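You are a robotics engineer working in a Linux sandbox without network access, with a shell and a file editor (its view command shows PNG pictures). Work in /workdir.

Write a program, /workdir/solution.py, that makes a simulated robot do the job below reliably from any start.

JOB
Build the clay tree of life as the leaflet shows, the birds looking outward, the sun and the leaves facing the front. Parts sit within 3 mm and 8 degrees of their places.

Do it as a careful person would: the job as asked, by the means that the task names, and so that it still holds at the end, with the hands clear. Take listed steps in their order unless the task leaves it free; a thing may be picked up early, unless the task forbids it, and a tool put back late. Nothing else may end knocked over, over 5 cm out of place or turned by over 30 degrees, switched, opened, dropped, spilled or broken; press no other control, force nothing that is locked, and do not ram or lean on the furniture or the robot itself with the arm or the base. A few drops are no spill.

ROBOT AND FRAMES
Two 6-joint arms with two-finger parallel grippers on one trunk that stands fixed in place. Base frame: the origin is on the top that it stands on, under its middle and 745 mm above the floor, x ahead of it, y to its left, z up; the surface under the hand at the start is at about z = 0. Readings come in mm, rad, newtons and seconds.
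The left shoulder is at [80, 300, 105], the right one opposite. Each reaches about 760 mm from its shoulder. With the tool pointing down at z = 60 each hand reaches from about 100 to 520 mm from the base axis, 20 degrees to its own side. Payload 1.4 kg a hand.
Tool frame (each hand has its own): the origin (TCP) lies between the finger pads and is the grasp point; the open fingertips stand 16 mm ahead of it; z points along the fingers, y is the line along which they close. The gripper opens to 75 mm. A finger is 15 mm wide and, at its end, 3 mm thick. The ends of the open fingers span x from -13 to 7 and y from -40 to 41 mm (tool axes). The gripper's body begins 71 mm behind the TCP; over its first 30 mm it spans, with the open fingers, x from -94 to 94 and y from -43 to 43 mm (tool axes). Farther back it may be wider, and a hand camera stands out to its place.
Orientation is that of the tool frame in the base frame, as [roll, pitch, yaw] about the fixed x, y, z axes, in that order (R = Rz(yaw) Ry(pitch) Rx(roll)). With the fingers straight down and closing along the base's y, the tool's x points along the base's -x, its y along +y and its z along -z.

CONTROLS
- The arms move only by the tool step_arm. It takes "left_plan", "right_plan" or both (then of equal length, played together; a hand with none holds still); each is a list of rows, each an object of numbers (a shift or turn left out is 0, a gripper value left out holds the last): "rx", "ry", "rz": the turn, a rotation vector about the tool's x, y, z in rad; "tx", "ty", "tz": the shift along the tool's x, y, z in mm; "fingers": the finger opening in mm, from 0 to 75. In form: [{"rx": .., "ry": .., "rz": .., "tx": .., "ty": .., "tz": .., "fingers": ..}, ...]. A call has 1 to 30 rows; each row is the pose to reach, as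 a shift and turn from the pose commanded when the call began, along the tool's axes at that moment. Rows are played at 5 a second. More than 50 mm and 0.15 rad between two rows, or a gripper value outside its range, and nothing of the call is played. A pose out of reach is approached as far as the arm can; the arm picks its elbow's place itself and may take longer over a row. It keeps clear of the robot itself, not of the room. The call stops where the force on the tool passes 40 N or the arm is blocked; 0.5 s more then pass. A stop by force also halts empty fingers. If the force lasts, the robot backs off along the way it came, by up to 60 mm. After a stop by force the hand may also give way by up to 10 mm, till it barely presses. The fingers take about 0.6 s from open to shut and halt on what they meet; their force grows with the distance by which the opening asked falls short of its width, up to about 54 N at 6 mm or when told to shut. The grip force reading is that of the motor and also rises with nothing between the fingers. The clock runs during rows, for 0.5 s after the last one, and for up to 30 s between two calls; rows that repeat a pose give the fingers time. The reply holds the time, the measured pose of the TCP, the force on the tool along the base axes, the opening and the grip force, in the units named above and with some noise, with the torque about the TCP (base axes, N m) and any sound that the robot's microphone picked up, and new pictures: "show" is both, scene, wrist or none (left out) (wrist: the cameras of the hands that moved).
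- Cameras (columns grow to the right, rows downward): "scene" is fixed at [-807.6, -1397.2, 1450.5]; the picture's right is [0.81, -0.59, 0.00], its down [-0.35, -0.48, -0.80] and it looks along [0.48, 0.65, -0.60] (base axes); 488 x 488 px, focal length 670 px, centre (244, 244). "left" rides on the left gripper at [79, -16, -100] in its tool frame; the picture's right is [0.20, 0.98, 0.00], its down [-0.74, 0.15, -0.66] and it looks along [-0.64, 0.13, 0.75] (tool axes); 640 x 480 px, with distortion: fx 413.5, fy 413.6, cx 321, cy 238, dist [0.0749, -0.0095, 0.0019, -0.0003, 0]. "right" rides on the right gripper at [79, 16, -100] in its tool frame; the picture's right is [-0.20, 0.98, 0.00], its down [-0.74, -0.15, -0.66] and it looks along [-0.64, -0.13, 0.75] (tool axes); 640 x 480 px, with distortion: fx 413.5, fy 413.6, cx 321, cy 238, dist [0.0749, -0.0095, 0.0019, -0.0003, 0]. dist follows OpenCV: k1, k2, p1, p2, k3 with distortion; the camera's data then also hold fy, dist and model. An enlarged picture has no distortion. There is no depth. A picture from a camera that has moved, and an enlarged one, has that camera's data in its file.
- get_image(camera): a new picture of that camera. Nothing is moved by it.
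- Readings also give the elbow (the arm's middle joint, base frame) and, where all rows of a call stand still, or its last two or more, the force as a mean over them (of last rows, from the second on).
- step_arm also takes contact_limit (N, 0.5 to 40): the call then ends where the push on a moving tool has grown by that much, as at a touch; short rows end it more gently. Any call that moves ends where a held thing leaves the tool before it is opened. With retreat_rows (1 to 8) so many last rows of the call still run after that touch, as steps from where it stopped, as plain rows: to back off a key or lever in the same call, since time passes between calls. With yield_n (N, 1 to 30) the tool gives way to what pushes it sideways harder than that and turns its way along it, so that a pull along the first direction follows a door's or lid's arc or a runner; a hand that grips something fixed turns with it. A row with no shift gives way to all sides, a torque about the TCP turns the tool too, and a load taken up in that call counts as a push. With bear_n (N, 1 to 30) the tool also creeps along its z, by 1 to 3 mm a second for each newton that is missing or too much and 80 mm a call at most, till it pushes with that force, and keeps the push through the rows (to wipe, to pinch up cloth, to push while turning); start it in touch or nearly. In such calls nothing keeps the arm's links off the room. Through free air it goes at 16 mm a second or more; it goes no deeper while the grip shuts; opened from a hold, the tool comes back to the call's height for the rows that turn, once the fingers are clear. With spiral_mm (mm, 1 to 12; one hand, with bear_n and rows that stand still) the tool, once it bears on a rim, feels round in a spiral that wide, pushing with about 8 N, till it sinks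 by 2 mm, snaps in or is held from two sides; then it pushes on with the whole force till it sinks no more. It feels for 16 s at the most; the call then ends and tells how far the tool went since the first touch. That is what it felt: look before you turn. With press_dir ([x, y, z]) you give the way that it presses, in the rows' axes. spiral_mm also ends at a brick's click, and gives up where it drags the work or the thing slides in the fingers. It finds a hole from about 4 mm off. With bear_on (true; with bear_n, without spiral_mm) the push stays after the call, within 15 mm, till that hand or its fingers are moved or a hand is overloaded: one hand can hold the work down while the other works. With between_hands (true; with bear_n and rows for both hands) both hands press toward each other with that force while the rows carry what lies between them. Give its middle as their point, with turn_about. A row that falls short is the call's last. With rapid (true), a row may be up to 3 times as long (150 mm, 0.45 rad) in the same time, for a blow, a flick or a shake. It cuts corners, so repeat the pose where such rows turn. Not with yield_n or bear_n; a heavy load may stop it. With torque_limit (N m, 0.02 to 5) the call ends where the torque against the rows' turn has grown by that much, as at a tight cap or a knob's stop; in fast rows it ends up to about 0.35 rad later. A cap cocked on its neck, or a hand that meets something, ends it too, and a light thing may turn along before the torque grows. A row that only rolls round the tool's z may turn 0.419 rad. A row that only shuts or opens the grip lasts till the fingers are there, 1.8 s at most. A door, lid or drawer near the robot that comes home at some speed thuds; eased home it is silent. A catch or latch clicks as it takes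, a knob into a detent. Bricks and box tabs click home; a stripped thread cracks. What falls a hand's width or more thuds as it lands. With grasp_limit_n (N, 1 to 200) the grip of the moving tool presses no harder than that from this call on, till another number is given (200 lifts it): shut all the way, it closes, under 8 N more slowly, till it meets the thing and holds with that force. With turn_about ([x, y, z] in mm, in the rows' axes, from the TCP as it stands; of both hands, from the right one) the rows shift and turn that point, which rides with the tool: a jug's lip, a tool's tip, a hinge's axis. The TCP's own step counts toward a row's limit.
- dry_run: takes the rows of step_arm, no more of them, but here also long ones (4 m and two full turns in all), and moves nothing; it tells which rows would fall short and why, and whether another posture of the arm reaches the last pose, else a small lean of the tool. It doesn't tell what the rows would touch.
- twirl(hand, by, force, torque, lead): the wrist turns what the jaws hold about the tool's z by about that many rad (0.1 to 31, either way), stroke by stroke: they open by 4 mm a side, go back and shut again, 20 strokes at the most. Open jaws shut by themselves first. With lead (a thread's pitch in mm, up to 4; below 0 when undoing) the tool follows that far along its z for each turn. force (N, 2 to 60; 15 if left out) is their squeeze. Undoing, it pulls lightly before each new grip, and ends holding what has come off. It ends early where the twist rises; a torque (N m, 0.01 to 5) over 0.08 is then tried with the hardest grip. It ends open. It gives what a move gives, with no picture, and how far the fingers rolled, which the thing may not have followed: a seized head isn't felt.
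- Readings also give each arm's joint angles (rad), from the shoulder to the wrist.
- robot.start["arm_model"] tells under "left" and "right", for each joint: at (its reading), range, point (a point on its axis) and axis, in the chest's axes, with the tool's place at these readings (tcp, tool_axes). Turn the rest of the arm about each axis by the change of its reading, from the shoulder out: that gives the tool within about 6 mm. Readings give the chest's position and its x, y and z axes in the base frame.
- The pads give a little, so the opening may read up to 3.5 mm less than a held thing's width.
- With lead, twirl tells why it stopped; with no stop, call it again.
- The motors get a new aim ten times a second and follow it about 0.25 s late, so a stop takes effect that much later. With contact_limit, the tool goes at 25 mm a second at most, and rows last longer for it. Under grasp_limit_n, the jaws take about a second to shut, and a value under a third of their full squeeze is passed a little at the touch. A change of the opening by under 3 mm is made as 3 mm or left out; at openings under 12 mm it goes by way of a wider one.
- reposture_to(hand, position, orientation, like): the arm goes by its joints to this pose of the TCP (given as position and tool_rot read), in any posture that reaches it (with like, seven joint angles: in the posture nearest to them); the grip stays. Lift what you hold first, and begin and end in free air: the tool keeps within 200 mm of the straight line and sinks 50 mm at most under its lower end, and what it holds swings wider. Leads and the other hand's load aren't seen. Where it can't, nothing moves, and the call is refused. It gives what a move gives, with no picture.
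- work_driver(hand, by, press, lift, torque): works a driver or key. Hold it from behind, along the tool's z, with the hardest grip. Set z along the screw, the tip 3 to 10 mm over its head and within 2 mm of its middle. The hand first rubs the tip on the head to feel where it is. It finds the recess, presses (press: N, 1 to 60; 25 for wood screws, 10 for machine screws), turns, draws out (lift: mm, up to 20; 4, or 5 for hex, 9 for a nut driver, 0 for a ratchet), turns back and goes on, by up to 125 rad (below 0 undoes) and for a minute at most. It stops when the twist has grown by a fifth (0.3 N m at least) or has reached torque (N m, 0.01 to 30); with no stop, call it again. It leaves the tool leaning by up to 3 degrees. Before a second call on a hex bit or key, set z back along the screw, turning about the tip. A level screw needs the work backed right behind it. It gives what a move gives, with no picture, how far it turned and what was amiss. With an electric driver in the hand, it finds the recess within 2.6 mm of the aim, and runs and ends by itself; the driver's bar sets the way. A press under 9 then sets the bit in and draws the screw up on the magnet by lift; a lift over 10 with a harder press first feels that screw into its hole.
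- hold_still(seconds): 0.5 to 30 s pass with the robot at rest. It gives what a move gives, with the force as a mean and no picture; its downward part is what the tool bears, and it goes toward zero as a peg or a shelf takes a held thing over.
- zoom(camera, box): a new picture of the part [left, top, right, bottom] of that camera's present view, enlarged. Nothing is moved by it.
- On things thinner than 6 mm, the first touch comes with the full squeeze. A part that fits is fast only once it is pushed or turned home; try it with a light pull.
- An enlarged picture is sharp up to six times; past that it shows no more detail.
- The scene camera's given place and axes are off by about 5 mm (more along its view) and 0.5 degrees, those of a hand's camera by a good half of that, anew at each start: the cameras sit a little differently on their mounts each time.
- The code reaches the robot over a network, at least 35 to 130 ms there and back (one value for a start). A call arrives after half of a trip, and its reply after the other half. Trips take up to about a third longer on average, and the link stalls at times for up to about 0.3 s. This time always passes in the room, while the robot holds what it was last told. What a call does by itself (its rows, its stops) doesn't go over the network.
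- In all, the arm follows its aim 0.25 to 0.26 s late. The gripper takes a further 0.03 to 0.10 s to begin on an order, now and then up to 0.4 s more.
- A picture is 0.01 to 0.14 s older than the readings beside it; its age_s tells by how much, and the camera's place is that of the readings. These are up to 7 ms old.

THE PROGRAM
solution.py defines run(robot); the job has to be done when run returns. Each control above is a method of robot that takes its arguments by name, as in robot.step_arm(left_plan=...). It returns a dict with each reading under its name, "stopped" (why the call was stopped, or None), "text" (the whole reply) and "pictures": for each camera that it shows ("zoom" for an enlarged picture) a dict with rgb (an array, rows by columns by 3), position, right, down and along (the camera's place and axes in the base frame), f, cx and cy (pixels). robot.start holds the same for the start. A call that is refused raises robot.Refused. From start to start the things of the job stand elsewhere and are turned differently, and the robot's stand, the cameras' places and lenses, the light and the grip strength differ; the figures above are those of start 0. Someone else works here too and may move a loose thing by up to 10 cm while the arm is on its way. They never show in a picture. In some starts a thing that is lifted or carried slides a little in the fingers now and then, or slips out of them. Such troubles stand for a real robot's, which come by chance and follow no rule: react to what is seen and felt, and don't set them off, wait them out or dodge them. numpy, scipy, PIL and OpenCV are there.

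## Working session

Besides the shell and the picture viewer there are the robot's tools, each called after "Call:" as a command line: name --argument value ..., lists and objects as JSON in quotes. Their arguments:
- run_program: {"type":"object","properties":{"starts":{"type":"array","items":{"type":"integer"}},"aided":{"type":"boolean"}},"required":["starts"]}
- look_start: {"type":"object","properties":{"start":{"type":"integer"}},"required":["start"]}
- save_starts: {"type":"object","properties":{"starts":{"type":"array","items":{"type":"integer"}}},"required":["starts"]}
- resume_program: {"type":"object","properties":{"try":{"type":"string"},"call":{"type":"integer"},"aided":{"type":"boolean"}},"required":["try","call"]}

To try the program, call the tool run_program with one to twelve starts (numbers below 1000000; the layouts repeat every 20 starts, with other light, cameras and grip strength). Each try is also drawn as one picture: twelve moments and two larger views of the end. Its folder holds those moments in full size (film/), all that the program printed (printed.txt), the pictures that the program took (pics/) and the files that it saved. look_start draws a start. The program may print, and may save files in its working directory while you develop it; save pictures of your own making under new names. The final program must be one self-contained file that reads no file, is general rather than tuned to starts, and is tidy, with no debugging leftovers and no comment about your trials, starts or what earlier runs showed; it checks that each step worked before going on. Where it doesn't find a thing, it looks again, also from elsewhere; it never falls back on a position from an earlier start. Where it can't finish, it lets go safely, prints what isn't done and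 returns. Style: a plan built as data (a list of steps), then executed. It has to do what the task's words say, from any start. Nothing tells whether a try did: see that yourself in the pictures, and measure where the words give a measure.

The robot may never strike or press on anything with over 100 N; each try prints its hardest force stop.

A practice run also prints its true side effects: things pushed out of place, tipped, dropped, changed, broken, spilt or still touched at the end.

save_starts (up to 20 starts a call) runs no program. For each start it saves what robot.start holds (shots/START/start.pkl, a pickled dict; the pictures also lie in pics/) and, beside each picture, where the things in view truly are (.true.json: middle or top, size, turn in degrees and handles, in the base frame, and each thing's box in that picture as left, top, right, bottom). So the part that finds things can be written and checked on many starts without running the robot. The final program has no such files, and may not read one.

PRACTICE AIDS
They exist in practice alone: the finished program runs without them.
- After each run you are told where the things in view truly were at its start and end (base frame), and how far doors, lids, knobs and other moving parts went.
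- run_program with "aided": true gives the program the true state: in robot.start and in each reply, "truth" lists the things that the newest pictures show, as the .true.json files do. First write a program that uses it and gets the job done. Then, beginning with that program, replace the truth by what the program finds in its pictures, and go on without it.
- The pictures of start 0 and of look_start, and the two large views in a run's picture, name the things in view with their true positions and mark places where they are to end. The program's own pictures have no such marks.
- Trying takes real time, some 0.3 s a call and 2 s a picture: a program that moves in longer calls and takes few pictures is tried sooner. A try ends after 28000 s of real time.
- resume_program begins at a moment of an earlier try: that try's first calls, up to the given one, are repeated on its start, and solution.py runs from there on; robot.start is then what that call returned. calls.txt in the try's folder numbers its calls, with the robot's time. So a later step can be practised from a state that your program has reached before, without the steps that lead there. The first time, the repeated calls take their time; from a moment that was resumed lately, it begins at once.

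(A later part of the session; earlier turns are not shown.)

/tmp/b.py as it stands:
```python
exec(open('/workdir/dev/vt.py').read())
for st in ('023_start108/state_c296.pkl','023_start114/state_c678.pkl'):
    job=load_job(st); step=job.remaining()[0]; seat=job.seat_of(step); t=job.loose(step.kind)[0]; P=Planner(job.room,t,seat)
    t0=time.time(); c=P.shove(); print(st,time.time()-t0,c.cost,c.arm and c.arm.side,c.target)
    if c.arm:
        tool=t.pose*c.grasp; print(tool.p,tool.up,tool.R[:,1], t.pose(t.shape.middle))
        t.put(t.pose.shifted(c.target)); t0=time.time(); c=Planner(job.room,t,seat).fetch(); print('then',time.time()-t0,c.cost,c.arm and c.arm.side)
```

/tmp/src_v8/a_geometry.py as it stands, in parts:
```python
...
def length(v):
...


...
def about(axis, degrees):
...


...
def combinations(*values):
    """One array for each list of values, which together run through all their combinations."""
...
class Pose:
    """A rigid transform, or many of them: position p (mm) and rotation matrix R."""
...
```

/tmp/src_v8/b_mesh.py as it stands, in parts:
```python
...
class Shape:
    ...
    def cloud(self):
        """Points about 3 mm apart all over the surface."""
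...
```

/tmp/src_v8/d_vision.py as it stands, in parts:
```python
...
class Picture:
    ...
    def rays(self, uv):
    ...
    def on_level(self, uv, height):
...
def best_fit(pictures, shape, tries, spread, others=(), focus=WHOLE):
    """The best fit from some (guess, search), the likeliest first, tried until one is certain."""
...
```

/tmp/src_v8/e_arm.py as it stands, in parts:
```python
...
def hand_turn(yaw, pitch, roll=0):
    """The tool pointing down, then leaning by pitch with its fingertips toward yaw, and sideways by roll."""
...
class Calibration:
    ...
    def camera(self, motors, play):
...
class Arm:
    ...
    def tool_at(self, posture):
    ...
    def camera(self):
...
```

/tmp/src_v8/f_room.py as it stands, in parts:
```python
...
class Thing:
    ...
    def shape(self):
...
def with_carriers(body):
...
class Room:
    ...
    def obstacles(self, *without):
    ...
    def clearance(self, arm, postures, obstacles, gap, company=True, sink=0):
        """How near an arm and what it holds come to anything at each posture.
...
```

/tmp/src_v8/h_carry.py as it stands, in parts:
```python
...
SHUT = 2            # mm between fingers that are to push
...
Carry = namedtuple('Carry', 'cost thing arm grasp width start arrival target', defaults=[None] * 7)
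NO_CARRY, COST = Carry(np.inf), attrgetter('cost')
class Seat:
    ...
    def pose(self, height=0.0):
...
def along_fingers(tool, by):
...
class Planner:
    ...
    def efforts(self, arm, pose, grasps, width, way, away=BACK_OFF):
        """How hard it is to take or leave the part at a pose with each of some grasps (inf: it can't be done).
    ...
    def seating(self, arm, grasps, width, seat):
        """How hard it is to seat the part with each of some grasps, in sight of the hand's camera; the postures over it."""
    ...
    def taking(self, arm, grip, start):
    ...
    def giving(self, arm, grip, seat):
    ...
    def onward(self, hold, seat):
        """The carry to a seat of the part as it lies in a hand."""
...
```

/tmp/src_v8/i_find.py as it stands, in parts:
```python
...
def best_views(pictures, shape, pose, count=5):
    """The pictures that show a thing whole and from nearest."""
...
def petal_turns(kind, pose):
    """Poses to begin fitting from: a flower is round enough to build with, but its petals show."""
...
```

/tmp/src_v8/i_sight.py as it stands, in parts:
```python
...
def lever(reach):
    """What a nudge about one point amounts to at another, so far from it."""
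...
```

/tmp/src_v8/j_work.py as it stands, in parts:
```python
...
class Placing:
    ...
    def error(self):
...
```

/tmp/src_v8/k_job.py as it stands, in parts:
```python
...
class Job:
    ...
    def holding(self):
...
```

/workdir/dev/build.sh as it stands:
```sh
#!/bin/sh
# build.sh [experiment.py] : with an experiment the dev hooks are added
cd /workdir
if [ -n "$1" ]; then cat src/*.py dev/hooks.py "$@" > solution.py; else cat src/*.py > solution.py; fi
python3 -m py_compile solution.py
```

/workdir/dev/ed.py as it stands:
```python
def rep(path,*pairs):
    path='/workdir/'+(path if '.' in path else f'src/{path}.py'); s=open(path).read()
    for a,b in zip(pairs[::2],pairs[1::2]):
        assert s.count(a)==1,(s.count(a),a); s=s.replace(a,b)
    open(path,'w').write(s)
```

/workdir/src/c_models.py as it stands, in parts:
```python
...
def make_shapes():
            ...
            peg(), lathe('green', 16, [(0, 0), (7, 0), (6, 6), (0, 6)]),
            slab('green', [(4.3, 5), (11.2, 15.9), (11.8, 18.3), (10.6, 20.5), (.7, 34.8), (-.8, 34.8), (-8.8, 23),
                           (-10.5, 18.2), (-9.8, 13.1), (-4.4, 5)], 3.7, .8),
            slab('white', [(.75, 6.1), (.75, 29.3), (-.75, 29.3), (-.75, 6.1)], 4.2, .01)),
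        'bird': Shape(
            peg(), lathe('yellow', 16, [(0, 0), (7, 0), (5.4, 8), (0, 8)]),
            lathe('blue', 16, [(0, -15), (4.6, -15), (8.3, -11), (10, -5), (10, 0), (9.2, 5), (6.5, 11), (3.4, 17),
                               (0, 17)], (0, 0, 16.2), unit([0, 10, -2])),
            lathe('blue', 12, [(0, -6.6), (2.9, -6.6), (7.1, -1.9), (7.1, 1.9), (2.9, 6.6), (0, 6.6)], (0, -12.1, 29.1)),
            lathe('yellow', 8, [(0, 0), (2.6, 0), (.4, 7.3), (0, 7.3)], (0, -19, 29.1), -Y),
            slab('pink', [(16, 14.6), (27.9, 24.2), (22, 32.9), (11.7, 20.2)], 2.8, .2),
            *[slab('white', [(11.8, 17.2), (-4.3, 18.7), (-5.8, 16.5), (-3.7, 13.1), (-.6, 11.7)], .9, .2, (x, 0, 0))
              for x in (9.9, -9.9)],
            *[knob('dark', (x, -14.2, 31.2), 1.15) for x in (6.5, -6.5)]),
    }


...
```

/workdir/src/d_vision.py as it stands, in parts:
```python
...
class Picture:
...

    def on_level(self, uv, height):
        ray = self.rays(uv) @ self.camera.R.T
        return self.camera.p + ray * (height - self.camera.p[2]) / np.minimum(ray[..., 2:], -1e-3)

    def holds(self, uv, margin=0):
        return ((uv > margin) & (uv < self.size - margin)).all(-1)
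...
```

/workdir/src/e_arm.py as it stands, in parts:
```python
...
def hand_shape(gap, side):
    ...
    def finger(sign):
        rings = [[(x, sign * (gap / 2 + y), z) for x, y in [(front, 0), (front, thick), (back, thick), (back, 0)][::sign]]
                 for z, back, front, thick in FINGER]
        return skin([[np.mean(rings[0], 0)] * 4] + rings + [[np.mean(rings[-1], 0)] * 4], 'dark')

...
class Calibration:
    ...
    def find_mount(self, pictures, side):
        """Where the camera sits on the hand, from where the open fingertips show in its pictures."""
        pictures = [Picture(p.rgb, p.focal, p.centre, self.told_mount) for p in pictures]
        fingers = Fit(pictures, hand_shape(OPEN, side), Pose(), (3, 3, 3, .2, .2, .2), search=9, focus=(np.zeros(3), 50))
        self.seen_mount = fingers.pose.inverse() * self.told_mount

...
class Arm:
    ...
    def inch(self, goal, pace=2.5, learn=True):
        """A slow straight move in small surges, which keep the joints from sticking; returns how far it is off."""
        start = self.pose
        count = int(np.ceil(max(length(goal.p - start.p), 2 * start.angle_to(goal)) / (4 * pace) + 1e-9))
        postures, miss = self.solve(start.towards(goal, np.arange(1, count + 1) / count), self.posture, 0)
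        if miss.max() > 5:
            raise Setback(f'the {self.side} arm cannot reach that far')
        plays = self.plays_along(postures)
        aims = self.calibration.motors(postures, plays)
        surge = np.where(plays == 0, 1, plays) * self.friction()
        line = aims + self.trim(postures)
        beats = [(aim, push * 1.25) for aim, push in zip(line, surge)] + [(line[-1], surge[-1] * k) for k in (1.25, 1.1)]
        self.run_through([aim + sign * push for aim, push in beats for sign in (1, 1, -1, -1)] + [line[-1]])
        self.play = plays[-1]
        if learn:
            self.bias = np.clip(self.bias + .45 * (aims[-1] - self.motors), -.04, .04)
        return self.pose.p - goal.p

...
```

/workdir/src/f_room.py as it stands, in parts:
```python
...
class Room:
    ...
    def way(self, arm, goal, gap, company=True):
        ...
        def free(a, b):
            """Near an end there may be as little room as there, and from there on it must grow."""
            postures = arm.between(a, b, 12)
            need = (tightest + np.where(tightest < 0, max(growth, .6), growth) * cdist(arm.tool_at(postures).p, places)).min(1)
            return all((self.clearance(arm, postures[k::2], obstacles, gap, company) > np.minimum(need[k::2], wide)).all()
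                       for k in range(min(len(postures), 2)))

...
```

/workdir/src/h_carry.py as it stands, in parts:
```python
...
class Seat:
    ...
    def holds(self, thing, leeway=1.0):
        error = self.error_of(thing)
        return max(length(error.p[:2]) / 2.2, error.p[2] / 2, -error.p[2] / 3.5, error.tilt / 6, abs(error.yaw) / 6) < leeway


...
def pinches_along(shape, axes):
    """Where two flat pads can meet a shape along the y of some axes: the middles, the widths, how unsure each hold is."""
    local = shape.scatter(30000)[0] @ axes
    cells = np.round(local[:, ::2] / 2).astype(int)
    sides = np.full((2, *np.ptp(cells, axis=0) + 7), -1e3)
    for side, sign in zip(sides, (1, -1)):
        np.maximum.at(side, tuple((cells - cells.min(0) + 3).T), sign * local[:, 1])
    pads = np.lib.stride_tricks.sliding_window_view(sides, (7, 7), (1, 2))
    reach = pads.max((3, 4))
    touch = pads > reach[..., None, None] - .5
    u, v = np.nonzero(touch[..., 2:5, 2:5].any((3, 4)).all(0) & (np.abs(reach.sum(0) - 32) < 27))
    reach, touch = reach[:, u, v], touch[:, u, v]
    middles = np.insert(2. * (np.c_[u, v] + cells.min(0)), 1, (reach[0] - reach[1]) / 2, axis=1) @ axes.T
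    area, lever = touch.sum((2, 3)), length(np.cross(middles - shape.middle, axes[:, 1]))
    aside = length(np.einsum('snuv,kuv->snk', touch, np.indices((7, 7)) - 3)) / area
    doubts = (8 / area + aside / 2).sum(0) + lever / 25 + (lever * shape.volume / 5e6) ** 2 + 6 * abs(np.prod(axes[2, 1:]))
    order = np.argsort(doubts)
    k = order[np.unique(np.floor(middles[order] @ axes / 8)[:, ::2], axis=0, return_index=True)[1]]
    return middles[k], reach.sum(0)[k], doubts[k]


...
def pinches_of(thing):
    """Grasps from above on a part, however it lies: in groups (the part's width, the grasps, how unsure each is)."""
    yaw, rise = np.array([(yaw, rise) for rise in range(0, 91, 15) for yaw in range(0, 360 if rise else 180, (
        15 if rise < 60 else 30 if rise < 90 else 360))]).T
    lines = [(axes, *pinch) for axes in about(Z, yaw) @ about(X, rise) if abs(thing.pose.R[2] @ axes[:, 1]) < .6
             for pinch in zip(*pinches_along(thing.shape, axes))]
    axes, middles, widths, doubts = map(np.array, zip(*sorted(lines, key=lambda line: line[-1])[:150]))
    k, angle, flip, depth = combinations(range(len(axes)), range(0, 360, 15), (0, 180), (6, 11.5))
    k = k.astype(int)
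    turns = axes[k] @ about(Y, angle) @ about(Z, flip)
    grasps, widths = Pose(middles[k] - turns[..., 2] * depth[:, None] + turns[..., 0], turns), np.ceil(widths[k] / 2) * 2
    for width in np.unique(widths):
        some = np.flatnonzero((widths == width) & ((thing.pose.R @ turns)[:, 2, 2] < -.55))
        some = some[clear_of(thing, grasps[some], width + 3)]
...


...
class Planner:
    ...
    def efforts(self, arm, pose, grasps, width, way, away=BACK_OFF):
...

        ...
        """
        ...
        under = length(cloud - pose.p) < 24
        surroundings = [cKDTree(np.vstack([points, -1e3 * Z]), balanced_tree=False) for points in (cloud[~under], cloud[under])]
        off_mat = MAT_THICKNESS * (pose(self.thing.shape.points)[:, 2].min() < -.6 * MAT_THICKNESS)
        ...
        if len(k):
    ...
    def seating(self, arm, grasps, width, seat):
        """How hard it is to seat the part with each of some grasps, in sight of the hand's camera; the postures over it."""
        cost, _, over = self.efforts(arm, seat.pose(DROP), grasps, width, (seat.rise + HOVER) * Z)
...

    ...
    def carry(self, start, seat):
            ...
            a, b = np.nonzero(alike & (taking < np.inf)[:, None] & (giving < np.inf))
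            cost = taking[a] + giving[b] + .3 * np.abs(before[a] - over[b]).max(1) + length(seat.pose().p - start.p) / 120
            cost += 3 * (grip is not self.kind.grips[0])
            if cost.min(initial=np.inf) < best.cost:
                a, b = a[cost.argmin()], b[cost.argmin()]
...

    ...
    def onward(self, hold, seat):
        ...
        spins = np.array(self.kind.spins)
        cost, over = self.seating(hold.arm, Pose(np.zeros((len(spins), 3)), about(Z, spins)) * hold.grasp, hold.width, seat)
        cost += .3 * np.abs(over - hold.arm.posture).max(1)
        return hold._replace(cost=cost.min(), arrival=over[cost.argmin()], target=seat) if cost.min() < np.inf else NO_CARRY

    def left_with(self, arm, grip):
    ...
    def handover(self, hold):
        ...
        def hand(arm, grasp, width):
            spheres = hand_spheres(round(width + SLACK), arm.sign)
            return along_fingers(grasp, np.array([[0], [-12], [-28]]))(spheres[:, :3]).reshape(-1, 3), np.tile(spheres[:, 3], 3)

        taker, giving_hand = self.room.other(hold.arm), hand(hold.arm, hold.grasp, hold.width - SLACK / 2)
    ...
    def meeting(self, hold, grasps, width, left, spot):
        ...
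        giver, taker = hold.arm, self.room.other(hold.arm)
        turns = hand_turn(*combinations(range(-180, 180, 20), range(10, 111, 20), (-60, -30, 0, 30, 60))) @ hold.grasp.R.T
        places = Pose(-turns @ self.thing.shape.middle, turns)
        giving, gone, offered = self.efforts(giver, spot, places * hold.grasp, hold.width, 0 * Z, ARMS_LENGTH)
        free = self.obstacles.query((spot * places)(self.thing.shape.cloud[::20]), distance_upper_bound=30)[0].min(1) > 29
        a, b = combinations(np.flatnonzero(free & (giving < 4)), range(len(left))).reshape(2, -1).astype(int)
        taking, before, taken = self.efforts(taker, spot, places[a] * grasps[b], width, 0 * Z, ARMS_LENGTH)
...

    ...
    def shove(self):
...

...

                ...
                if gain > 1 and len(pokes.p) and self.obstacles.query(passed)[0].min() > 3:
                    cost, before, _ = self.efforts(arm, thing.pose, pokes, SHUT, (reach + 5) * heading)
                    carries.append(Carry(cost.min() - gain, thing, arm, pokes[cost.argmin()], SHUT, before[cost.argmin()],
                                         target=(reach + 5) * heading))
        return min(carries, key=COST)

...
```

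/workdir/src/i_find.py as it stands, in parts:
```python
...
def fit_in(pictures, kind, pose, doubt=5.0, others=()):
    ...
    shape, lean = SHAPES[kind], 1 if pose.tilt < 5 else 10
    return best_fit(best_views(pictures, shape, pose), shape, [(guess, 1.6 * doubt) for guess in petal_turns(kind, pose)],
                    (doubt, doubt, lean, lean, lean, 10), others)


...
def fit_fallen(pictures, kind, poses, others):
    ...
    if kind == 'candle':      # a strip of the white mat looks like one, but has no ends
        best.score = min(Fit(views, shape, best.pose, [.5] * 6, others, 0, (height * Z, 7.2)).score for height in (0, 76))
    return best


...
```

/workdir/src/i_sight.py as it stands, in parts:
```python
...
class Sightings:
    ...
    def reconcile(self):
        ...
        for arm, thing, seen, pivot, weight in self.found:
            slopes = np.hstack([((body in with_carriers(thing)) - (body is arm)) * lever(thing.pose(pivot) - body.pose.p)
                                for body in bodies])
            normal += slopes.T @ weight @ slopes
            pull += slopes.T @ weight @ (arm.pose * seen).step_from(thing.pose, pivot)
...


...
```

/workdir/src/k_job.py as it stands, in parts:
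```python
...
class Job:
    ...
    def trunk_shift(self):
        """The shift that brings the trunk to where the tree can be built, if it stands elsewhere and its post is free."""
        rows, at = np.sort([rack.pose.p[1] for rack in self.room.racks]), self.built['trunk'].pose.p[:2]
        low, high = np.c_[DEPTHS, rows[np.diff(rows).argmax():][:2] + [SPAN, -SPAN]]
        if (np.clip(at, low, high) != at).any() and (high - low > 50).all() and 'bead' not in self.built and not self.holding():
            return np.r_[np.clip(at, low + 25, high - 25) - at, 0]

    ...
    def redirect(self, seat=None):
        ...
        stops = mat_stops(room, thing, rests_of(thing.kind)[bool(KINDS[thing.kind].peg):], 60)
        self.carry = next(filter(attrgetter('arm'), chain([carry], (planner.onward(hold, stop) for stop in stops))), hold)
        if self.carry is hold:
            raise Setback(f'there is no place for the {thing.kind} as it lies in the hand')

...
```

```bash
cd /workdir; python3 - <<'EOF'
import sys; sys.path.insert(0,'/workdir/dev')
from ed import rep
rep('c_models', "(2.9, 6.6), (0, 6.6)], (0, -12.1, 29.1)),", "(2.9, 6.6), (0, 6.6)],\n                  (0, -12.1, 29.1)),")
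rep('d_vision', '''    def on_level(self, uv, height):
        ray = self.rays(uv) @ self.camera.R.T
        return self.camera.p + ray * (height - self.camera.p[2]) / np.minimum(ray[..., 2:], -1e-3)

''','')
rep('e_arm', '''        rings = [[(x, sign * (gap / 2 + y), z) for x, y in [(front, 0), (front, thick), (back, thick), (back, 0)][::sign]]
''','''        rings = [[(x, sign * (gap / 2 + y), z)
                  for x, y in [(front, 0), (front, thick), (back, thick), (back, 0)][::sign]]
''',
"search=9, focus=(np.zeros(3), 50))","search=9, focus=(0 * Z, 50))",
"        beats = [(aim, push * 1.25) for aim, push in zip(line, surge)] + [(line[-1], surge[-1] * k) for k in (1.25, 1.1)]",
"        beats = [*zip(line, surge * 1.25), *((line[-1], surge[-1] * k) for k in (1.25, 1.1))]")
rep('f_room','''            need = (tightest + np.where(tightest < 0, max(growth, .6), growth) * cdist(arm.tool_at(postures).p, places)).min(1)
            return all((self.clearance(arm, postures[k::2], obstacles, gap, company) > np.minimum(need[k::2], wide)).all()
''','''            slopes = np.where(tightest < 0, max(growth, .6), growth)
            need = np.minimum((tightest + slopes * cdist(arm.tool_at(postures).p, places)).min(1), wide)
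            return all((self.clearance(arm, postures[k::2], obstacles, gap, company) > need[k::2]).all()
''')
rep('h_carry','''        return max(length(error.p[:2]) / 2.2, error.p[2] / 2, -error.p[2] / 3.5, error.tilt / 6, abs(error.yaw) / 6) < leeway
''','''        shares = length(error.p[:2]) / 2.2, error.p[2] / 2, -error.p[2] / 3.5, error.tilt / 6, abs(error.yaw) / 6
        return max(shares) < leeway
''',
"along the y of some axes: the middles, the widths, how unsure each hold is.","along the y of some axes: the middles, the widths, how unsure each is.",
"    doubts = (8 / area + aside / 2).sum(0) + lever / 25 + (lever * shape.volume / 5e6) ** 2 + 6 * abs(np.prod(axes[2, 1:]))",
"    doubts = (8 / area + aside / 2).sum(0) + lever / 25 + (lever * shape.volume / 5e6) ** 2\n    doubts += 6 * abs(np.prod(axes[2, 1:]))",
"    grasps, widths = Pose(middles[k] - turns[..., 2] * depth[:, None] + turns[..., 0], turns), np.ceil(widths[k] / 2) * 2",
"    grasps = Pose(middles[k] - turns[..., 2] * depth[:, None] + turns[..., 0], turns)\n    widths = np.ceil(widths[k] / 2) * 2",
"        surroundings = [cKDTree(np.vstack([points, -1e3 * Z]), balanced_tree=False) for points in (cloud[~under], cloud[under])]",
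"        surroundings = [cKDTree(np.vstack([cloud[some], -1e3 * Z]), balanced_tree=False) for some in (~under, under)]",
'''"""How hard it is to seat the part with each of some grasps, in sight of the hand's camera; the postures over it."""''',
'''"""How hard it is to seat the part with each grasp, in sight of the hand's camera; the postures over it."""''',
'''            cost = taking[a] + giving[b] + .3 * np.abs(before[a] - over[b]).max(1) + length(seat.pose().p - start.p) / 120
            cost += 3 * (grip is not self.kind.grips[0])
''','''            cost = taking[a] + giving[b] + .3 * np.abs(before[a] - over[b]).max(1)
            cost += length(seat.pose().p - start.p) / 120 + 3 * (grip is not self.kind.grips[0])
''',
'''        cost, over = self.seating(hold.arm, Pose(np.zeros((len(spins), 3)), about(Z, spins)) * hold.grasp, hold.width, seat)
''','''        grasps = Pose(np.zeros((len(spins), 3)), about(Z, spins)) * hold.grasp
        cost, over = self.seating(hold.arm, grasps, hold.width, seat)
''',
'''        return hold._replace(cost=cost.min(), arrival=over[cost.argmin()], target=seat) if cost.min() < np.inf else NO_CARRY
''','''        best = cost.argmin()
        return hold._replace(cost=cost[best], arrival=over[best], target=seat) if cost[best] < np.inf else NO_CARRY
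''',
'''            return along_fingers(grasp, np.array([[0], [-12], [-28]]))(spheres[:, :3]).reshape(-1, 3), np.tile(spheres[:, 3], 3)
''','''            centres = along_fingers(grasp, np.array([[0], [-12], [-28]]))(spheres[:, :3])
            return centres.reshape(-1, 3), np.tile(spheres[:, 3], 3)
''',
'''        turns = hand_turn(*combinations(range(-180, 180, 20), range(10, 111, 20), (-60, -30, 0, 30, 60))) @ hold.grasp.R.T
''','''        angles = combinations(range(-180, 180, 20), range(10, 111, 20), range(-60, 61, 30))
        turns = hand_turn(*angles) @ hold.grasp.R.T
''',
'''        free = self.obstacles.query((spot * places)(self.thing.shape.cloud[::20]), distance_upper_bound=30)[0].min(1) > 29
''','''        clouds = (spot * places)(self.thing.shape.cloud[::20])
        free = self.obstacles.query(clouds, distance_upper_bound=30)[0].min(1) > 29
''',
'''                    cost, before, _ = self.efforts(arm, thing.pose, pokes, SHUT, (reach + 5) * heading)
                    carries.append(Carry(cost.min() - gain, thing, arm, pokes[cost.argmin()], SHUT, before[cost.argmin()],
                                         target=(reach + 5) * heading))
''','''                    way = (reach + 5) * heading
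                    cost, before, _ = self.efforts(arm, thing.pose, pokes, SHUT, way)
                    k = cost.argmin()
                    carries.append(Carry(cost[k] - gain, thing, arm, pokes[k], SHUT, before[k], target=way))
''')
rep('i_find','''    return best_fit(best_views(pictures, shape, pose), shape, [(guess, 1.6 * doubt) for guess in petal_turns(kind, pose)],
                    (doubt, doubt, lean, lean, lean, 10), others)
''','''    tries = [(guess, 1.6 * doubt) for guess in petal_turns(kind, pose)]
    return best_fit(best_views(pictures, shape, pose), shape, tries, (doubt, doubt, lean, lean, lean, 10), others)
''',"(height * Z, 7.2)).score for height in (0, 76))","(end * Z, 7.2)).score for end in (0, 76))")
rep('i_sight','''            slopes = np.hstack([((body in with_carriers(thing)) - (body is arm)) * lever(thing.pose(pivot) - body.pose.p)
                                for body in bodies])
''','''            signs = [(body in with_carriers(thing)) - (body is arm) for body in bodies]
            slopes = np.hstack([sign * lever(thing.pose(pivot) - body.pose.p) for sign, body in zip(signs, bodies)])
''')
rep('k_job',"The shift that brings the trunk to where the tree can be built, if it stands elsewhere and its post is free.",
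"The shift that brings the trunk to where the tree can be built, if it needs one and its post is free.",
'''        if (np.clip(at, low, high) != at).any() and (high - low > 50).all() and 'bead' not in self.built and not self.holding():
''','''        free = 'bead' not in self.built and not self.holding()
        if free and (np.clip(at, low, high) != at).any() and (high - low > 50).all():
''',
'''        self.carry = next(filter(attrgetter('arm'), chain([carry], (planner.onward(hold, stop) for stop in stops))), hold)
''','''        carries = chain([carry], (planner.onward(hold, stop) for stop in stops))
        self.carry = next(filter(attrgetter('arm'), carries), hold)
''')
EOF
dev/build.sh; awk 'length>120 {print FILENAME": "FNR": "length}' src/*.py; dev/py sim.py 021_start56/state_0.pkl 2>&1 | tail -8; dev/py /tmp/b.py; sed -n 1,30p dev/t_pick.py
```

```text
sun           [246. -92.   0.] left  yaw -90 pitch 40 w14 at[0, -2, 43] cost 2.8 tilt 0 watcher [-230. -115.  112.] angle 91 (2s)
yellow flower [246. 386.  16.] left  yaw 75 pitch 30 w33 at[0, 2, 16] cost 4.0 tilt 0 watcher [-192. -170.  112.] angle 89 (3s)
yellow flower [ 246. -188.   18.] right yaw 105 pitch 30 w33 at[0, 2, 16] cost 3.1 tilt 1 watcher [-230.  115.  111.] angle 89 (3s)
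bird          [331. 327.  17.] left  yaw 95 pitch 28 w21 at[0, 0, 16] cost 5.4 tilt 1 watcher [-204. -231.  167.] angle 92 (6s)
bird          [ 246. -245.   18.] left  yaw -90 pitch 35 w21 at[0, 0, 16] cost 3.0 tilt 0 watcher [-230. -115.  112.] angle 92 (3s)
candle        [246. 444.  -1.] left  yaw 1 pitch 40 w14 at[4, 0, 41] cost 3.7 tilt 0 watcher [-192. -170.  112.] angle 80 (3s)
candle        [ 246. -362.   -1.] right yaw -72 pitch 40 w14 at[2, -4, 41] cost 4.1 tilt 0 watcher [-192.  171.  111.] angle 101 (4s)
[((60, 0), 2), ((60, 2), 21), ((60, 3), 19), ((60, 4), 22), ((60, 5), 3), ((120, 4), 1), ((120, 7), 1)] 20.400000000000002 [1387]
023_start108/state_c296.pkl 5.104799747467041 -2.564532781242021 right [30.  0.  0.]
[320.41 194.45  14.76] [ 0.81  0.2  -0.55] [-0.59  0.28 -0.76] [354.67 197.36   5.41]
then 6.8892903327941895 109.96927207625339 left
023_start114/state_c678.pkl 3.9057769775390625 -5.81294582750122 right [38.97 22.5   0.  ]
[319.46 194.79  14.76] [ 0.81  0.2  -0.55] [-0.59  0.28 -0.76] [354.6  211.22  20.5 ]
then 21.84989356994629 7.1147338027636815 left
# offline: can the fallen parts of the drop runs be brought to their seats?  t_pick.py START... [kind=..]
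import sys
src=open('/workdir/dev/sim.py').read(); exec(src[:src.index("if __name__")])
def virtual(job,upto):
    for st in PLAN:
        if st is upto: return
        seat=job.seat_of(st); t=sorted(job.loose(st.kind),key=lambda t:-t.pose.p[1]*(1 if 'right' not in st.name else -1))[0]
        t.seat=seat; t.put(seat.pose(),seat.support); job.built[st.name]=t
only=[a[5:] for a in sys.argv[1:] if a.startswith('kind=')]
for s in [a for a in sys.argv[1:] if a.isdigit()]:
    there=load_job(f'018_start{s}/state_end.pkl').built['trunk'].pose.p
    for kind,p,R in pickle.load(open(f'/tmp/found_{s}.pkl','rb')):
        if only and kind not in only or Pose(p,R).tilt<20: continue
        job=prepare('019_start44/state_0.pkl'); pose=Pose(p-there+job.built['trunk'].pose.p,R); OUT.clear(); t0=time.time()
        steps=[st for st in PLAN if st.kind==kind]; st=steps[-1] if pose.p[1]<115 else steps[0]; virtual(job,st)
        t=sorted(job.loose(kind),key=lambda t:-t.pose.p[1]*(1 if 'right' not in st.name else -1))[0]; t.put(pose)
        for o in job.loose(kind):
            if o is not t: job.room.things.remove(o)
        res='LOOP'
        try:
            for _ in range(8):
                job.work_on(st)
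                if st.name in job.built: res='ok'; break
        except Setback as e: res=f'FAIL {e}'
        print(s,f'{st.name:20}',(p-there+[332.5,95,0]).round(),f'tilt {pose.tilt:.0f}',res,' | '.join(l.split('] ')[1][0]+' p'+l.split('pitch ')[1].split(' tilt')[0].replace(', ',',').replace('cost ','c')+(' >'+l.split('STOP ')[1][:3]+l.split('STOP ')[1].split('tilt')[1][:4] if 'STOP' in l else '') for l in OUT),f'{time.time()-t0:.0f}s',flush=True)
```

```bash
cd /workdir; dev/build.sh; rm -rf /tmp/src_v8; cp -r src /tmp/src_v8; cp solution.py /tmp/solution_v8.py; grep -c "" solution.py; grep -n "open(\|pickle\|truth" solution.py; df -h /workdir | tail -1
```

```text
2573
/dev/vda        252G  5.0G   77G   7% /
```

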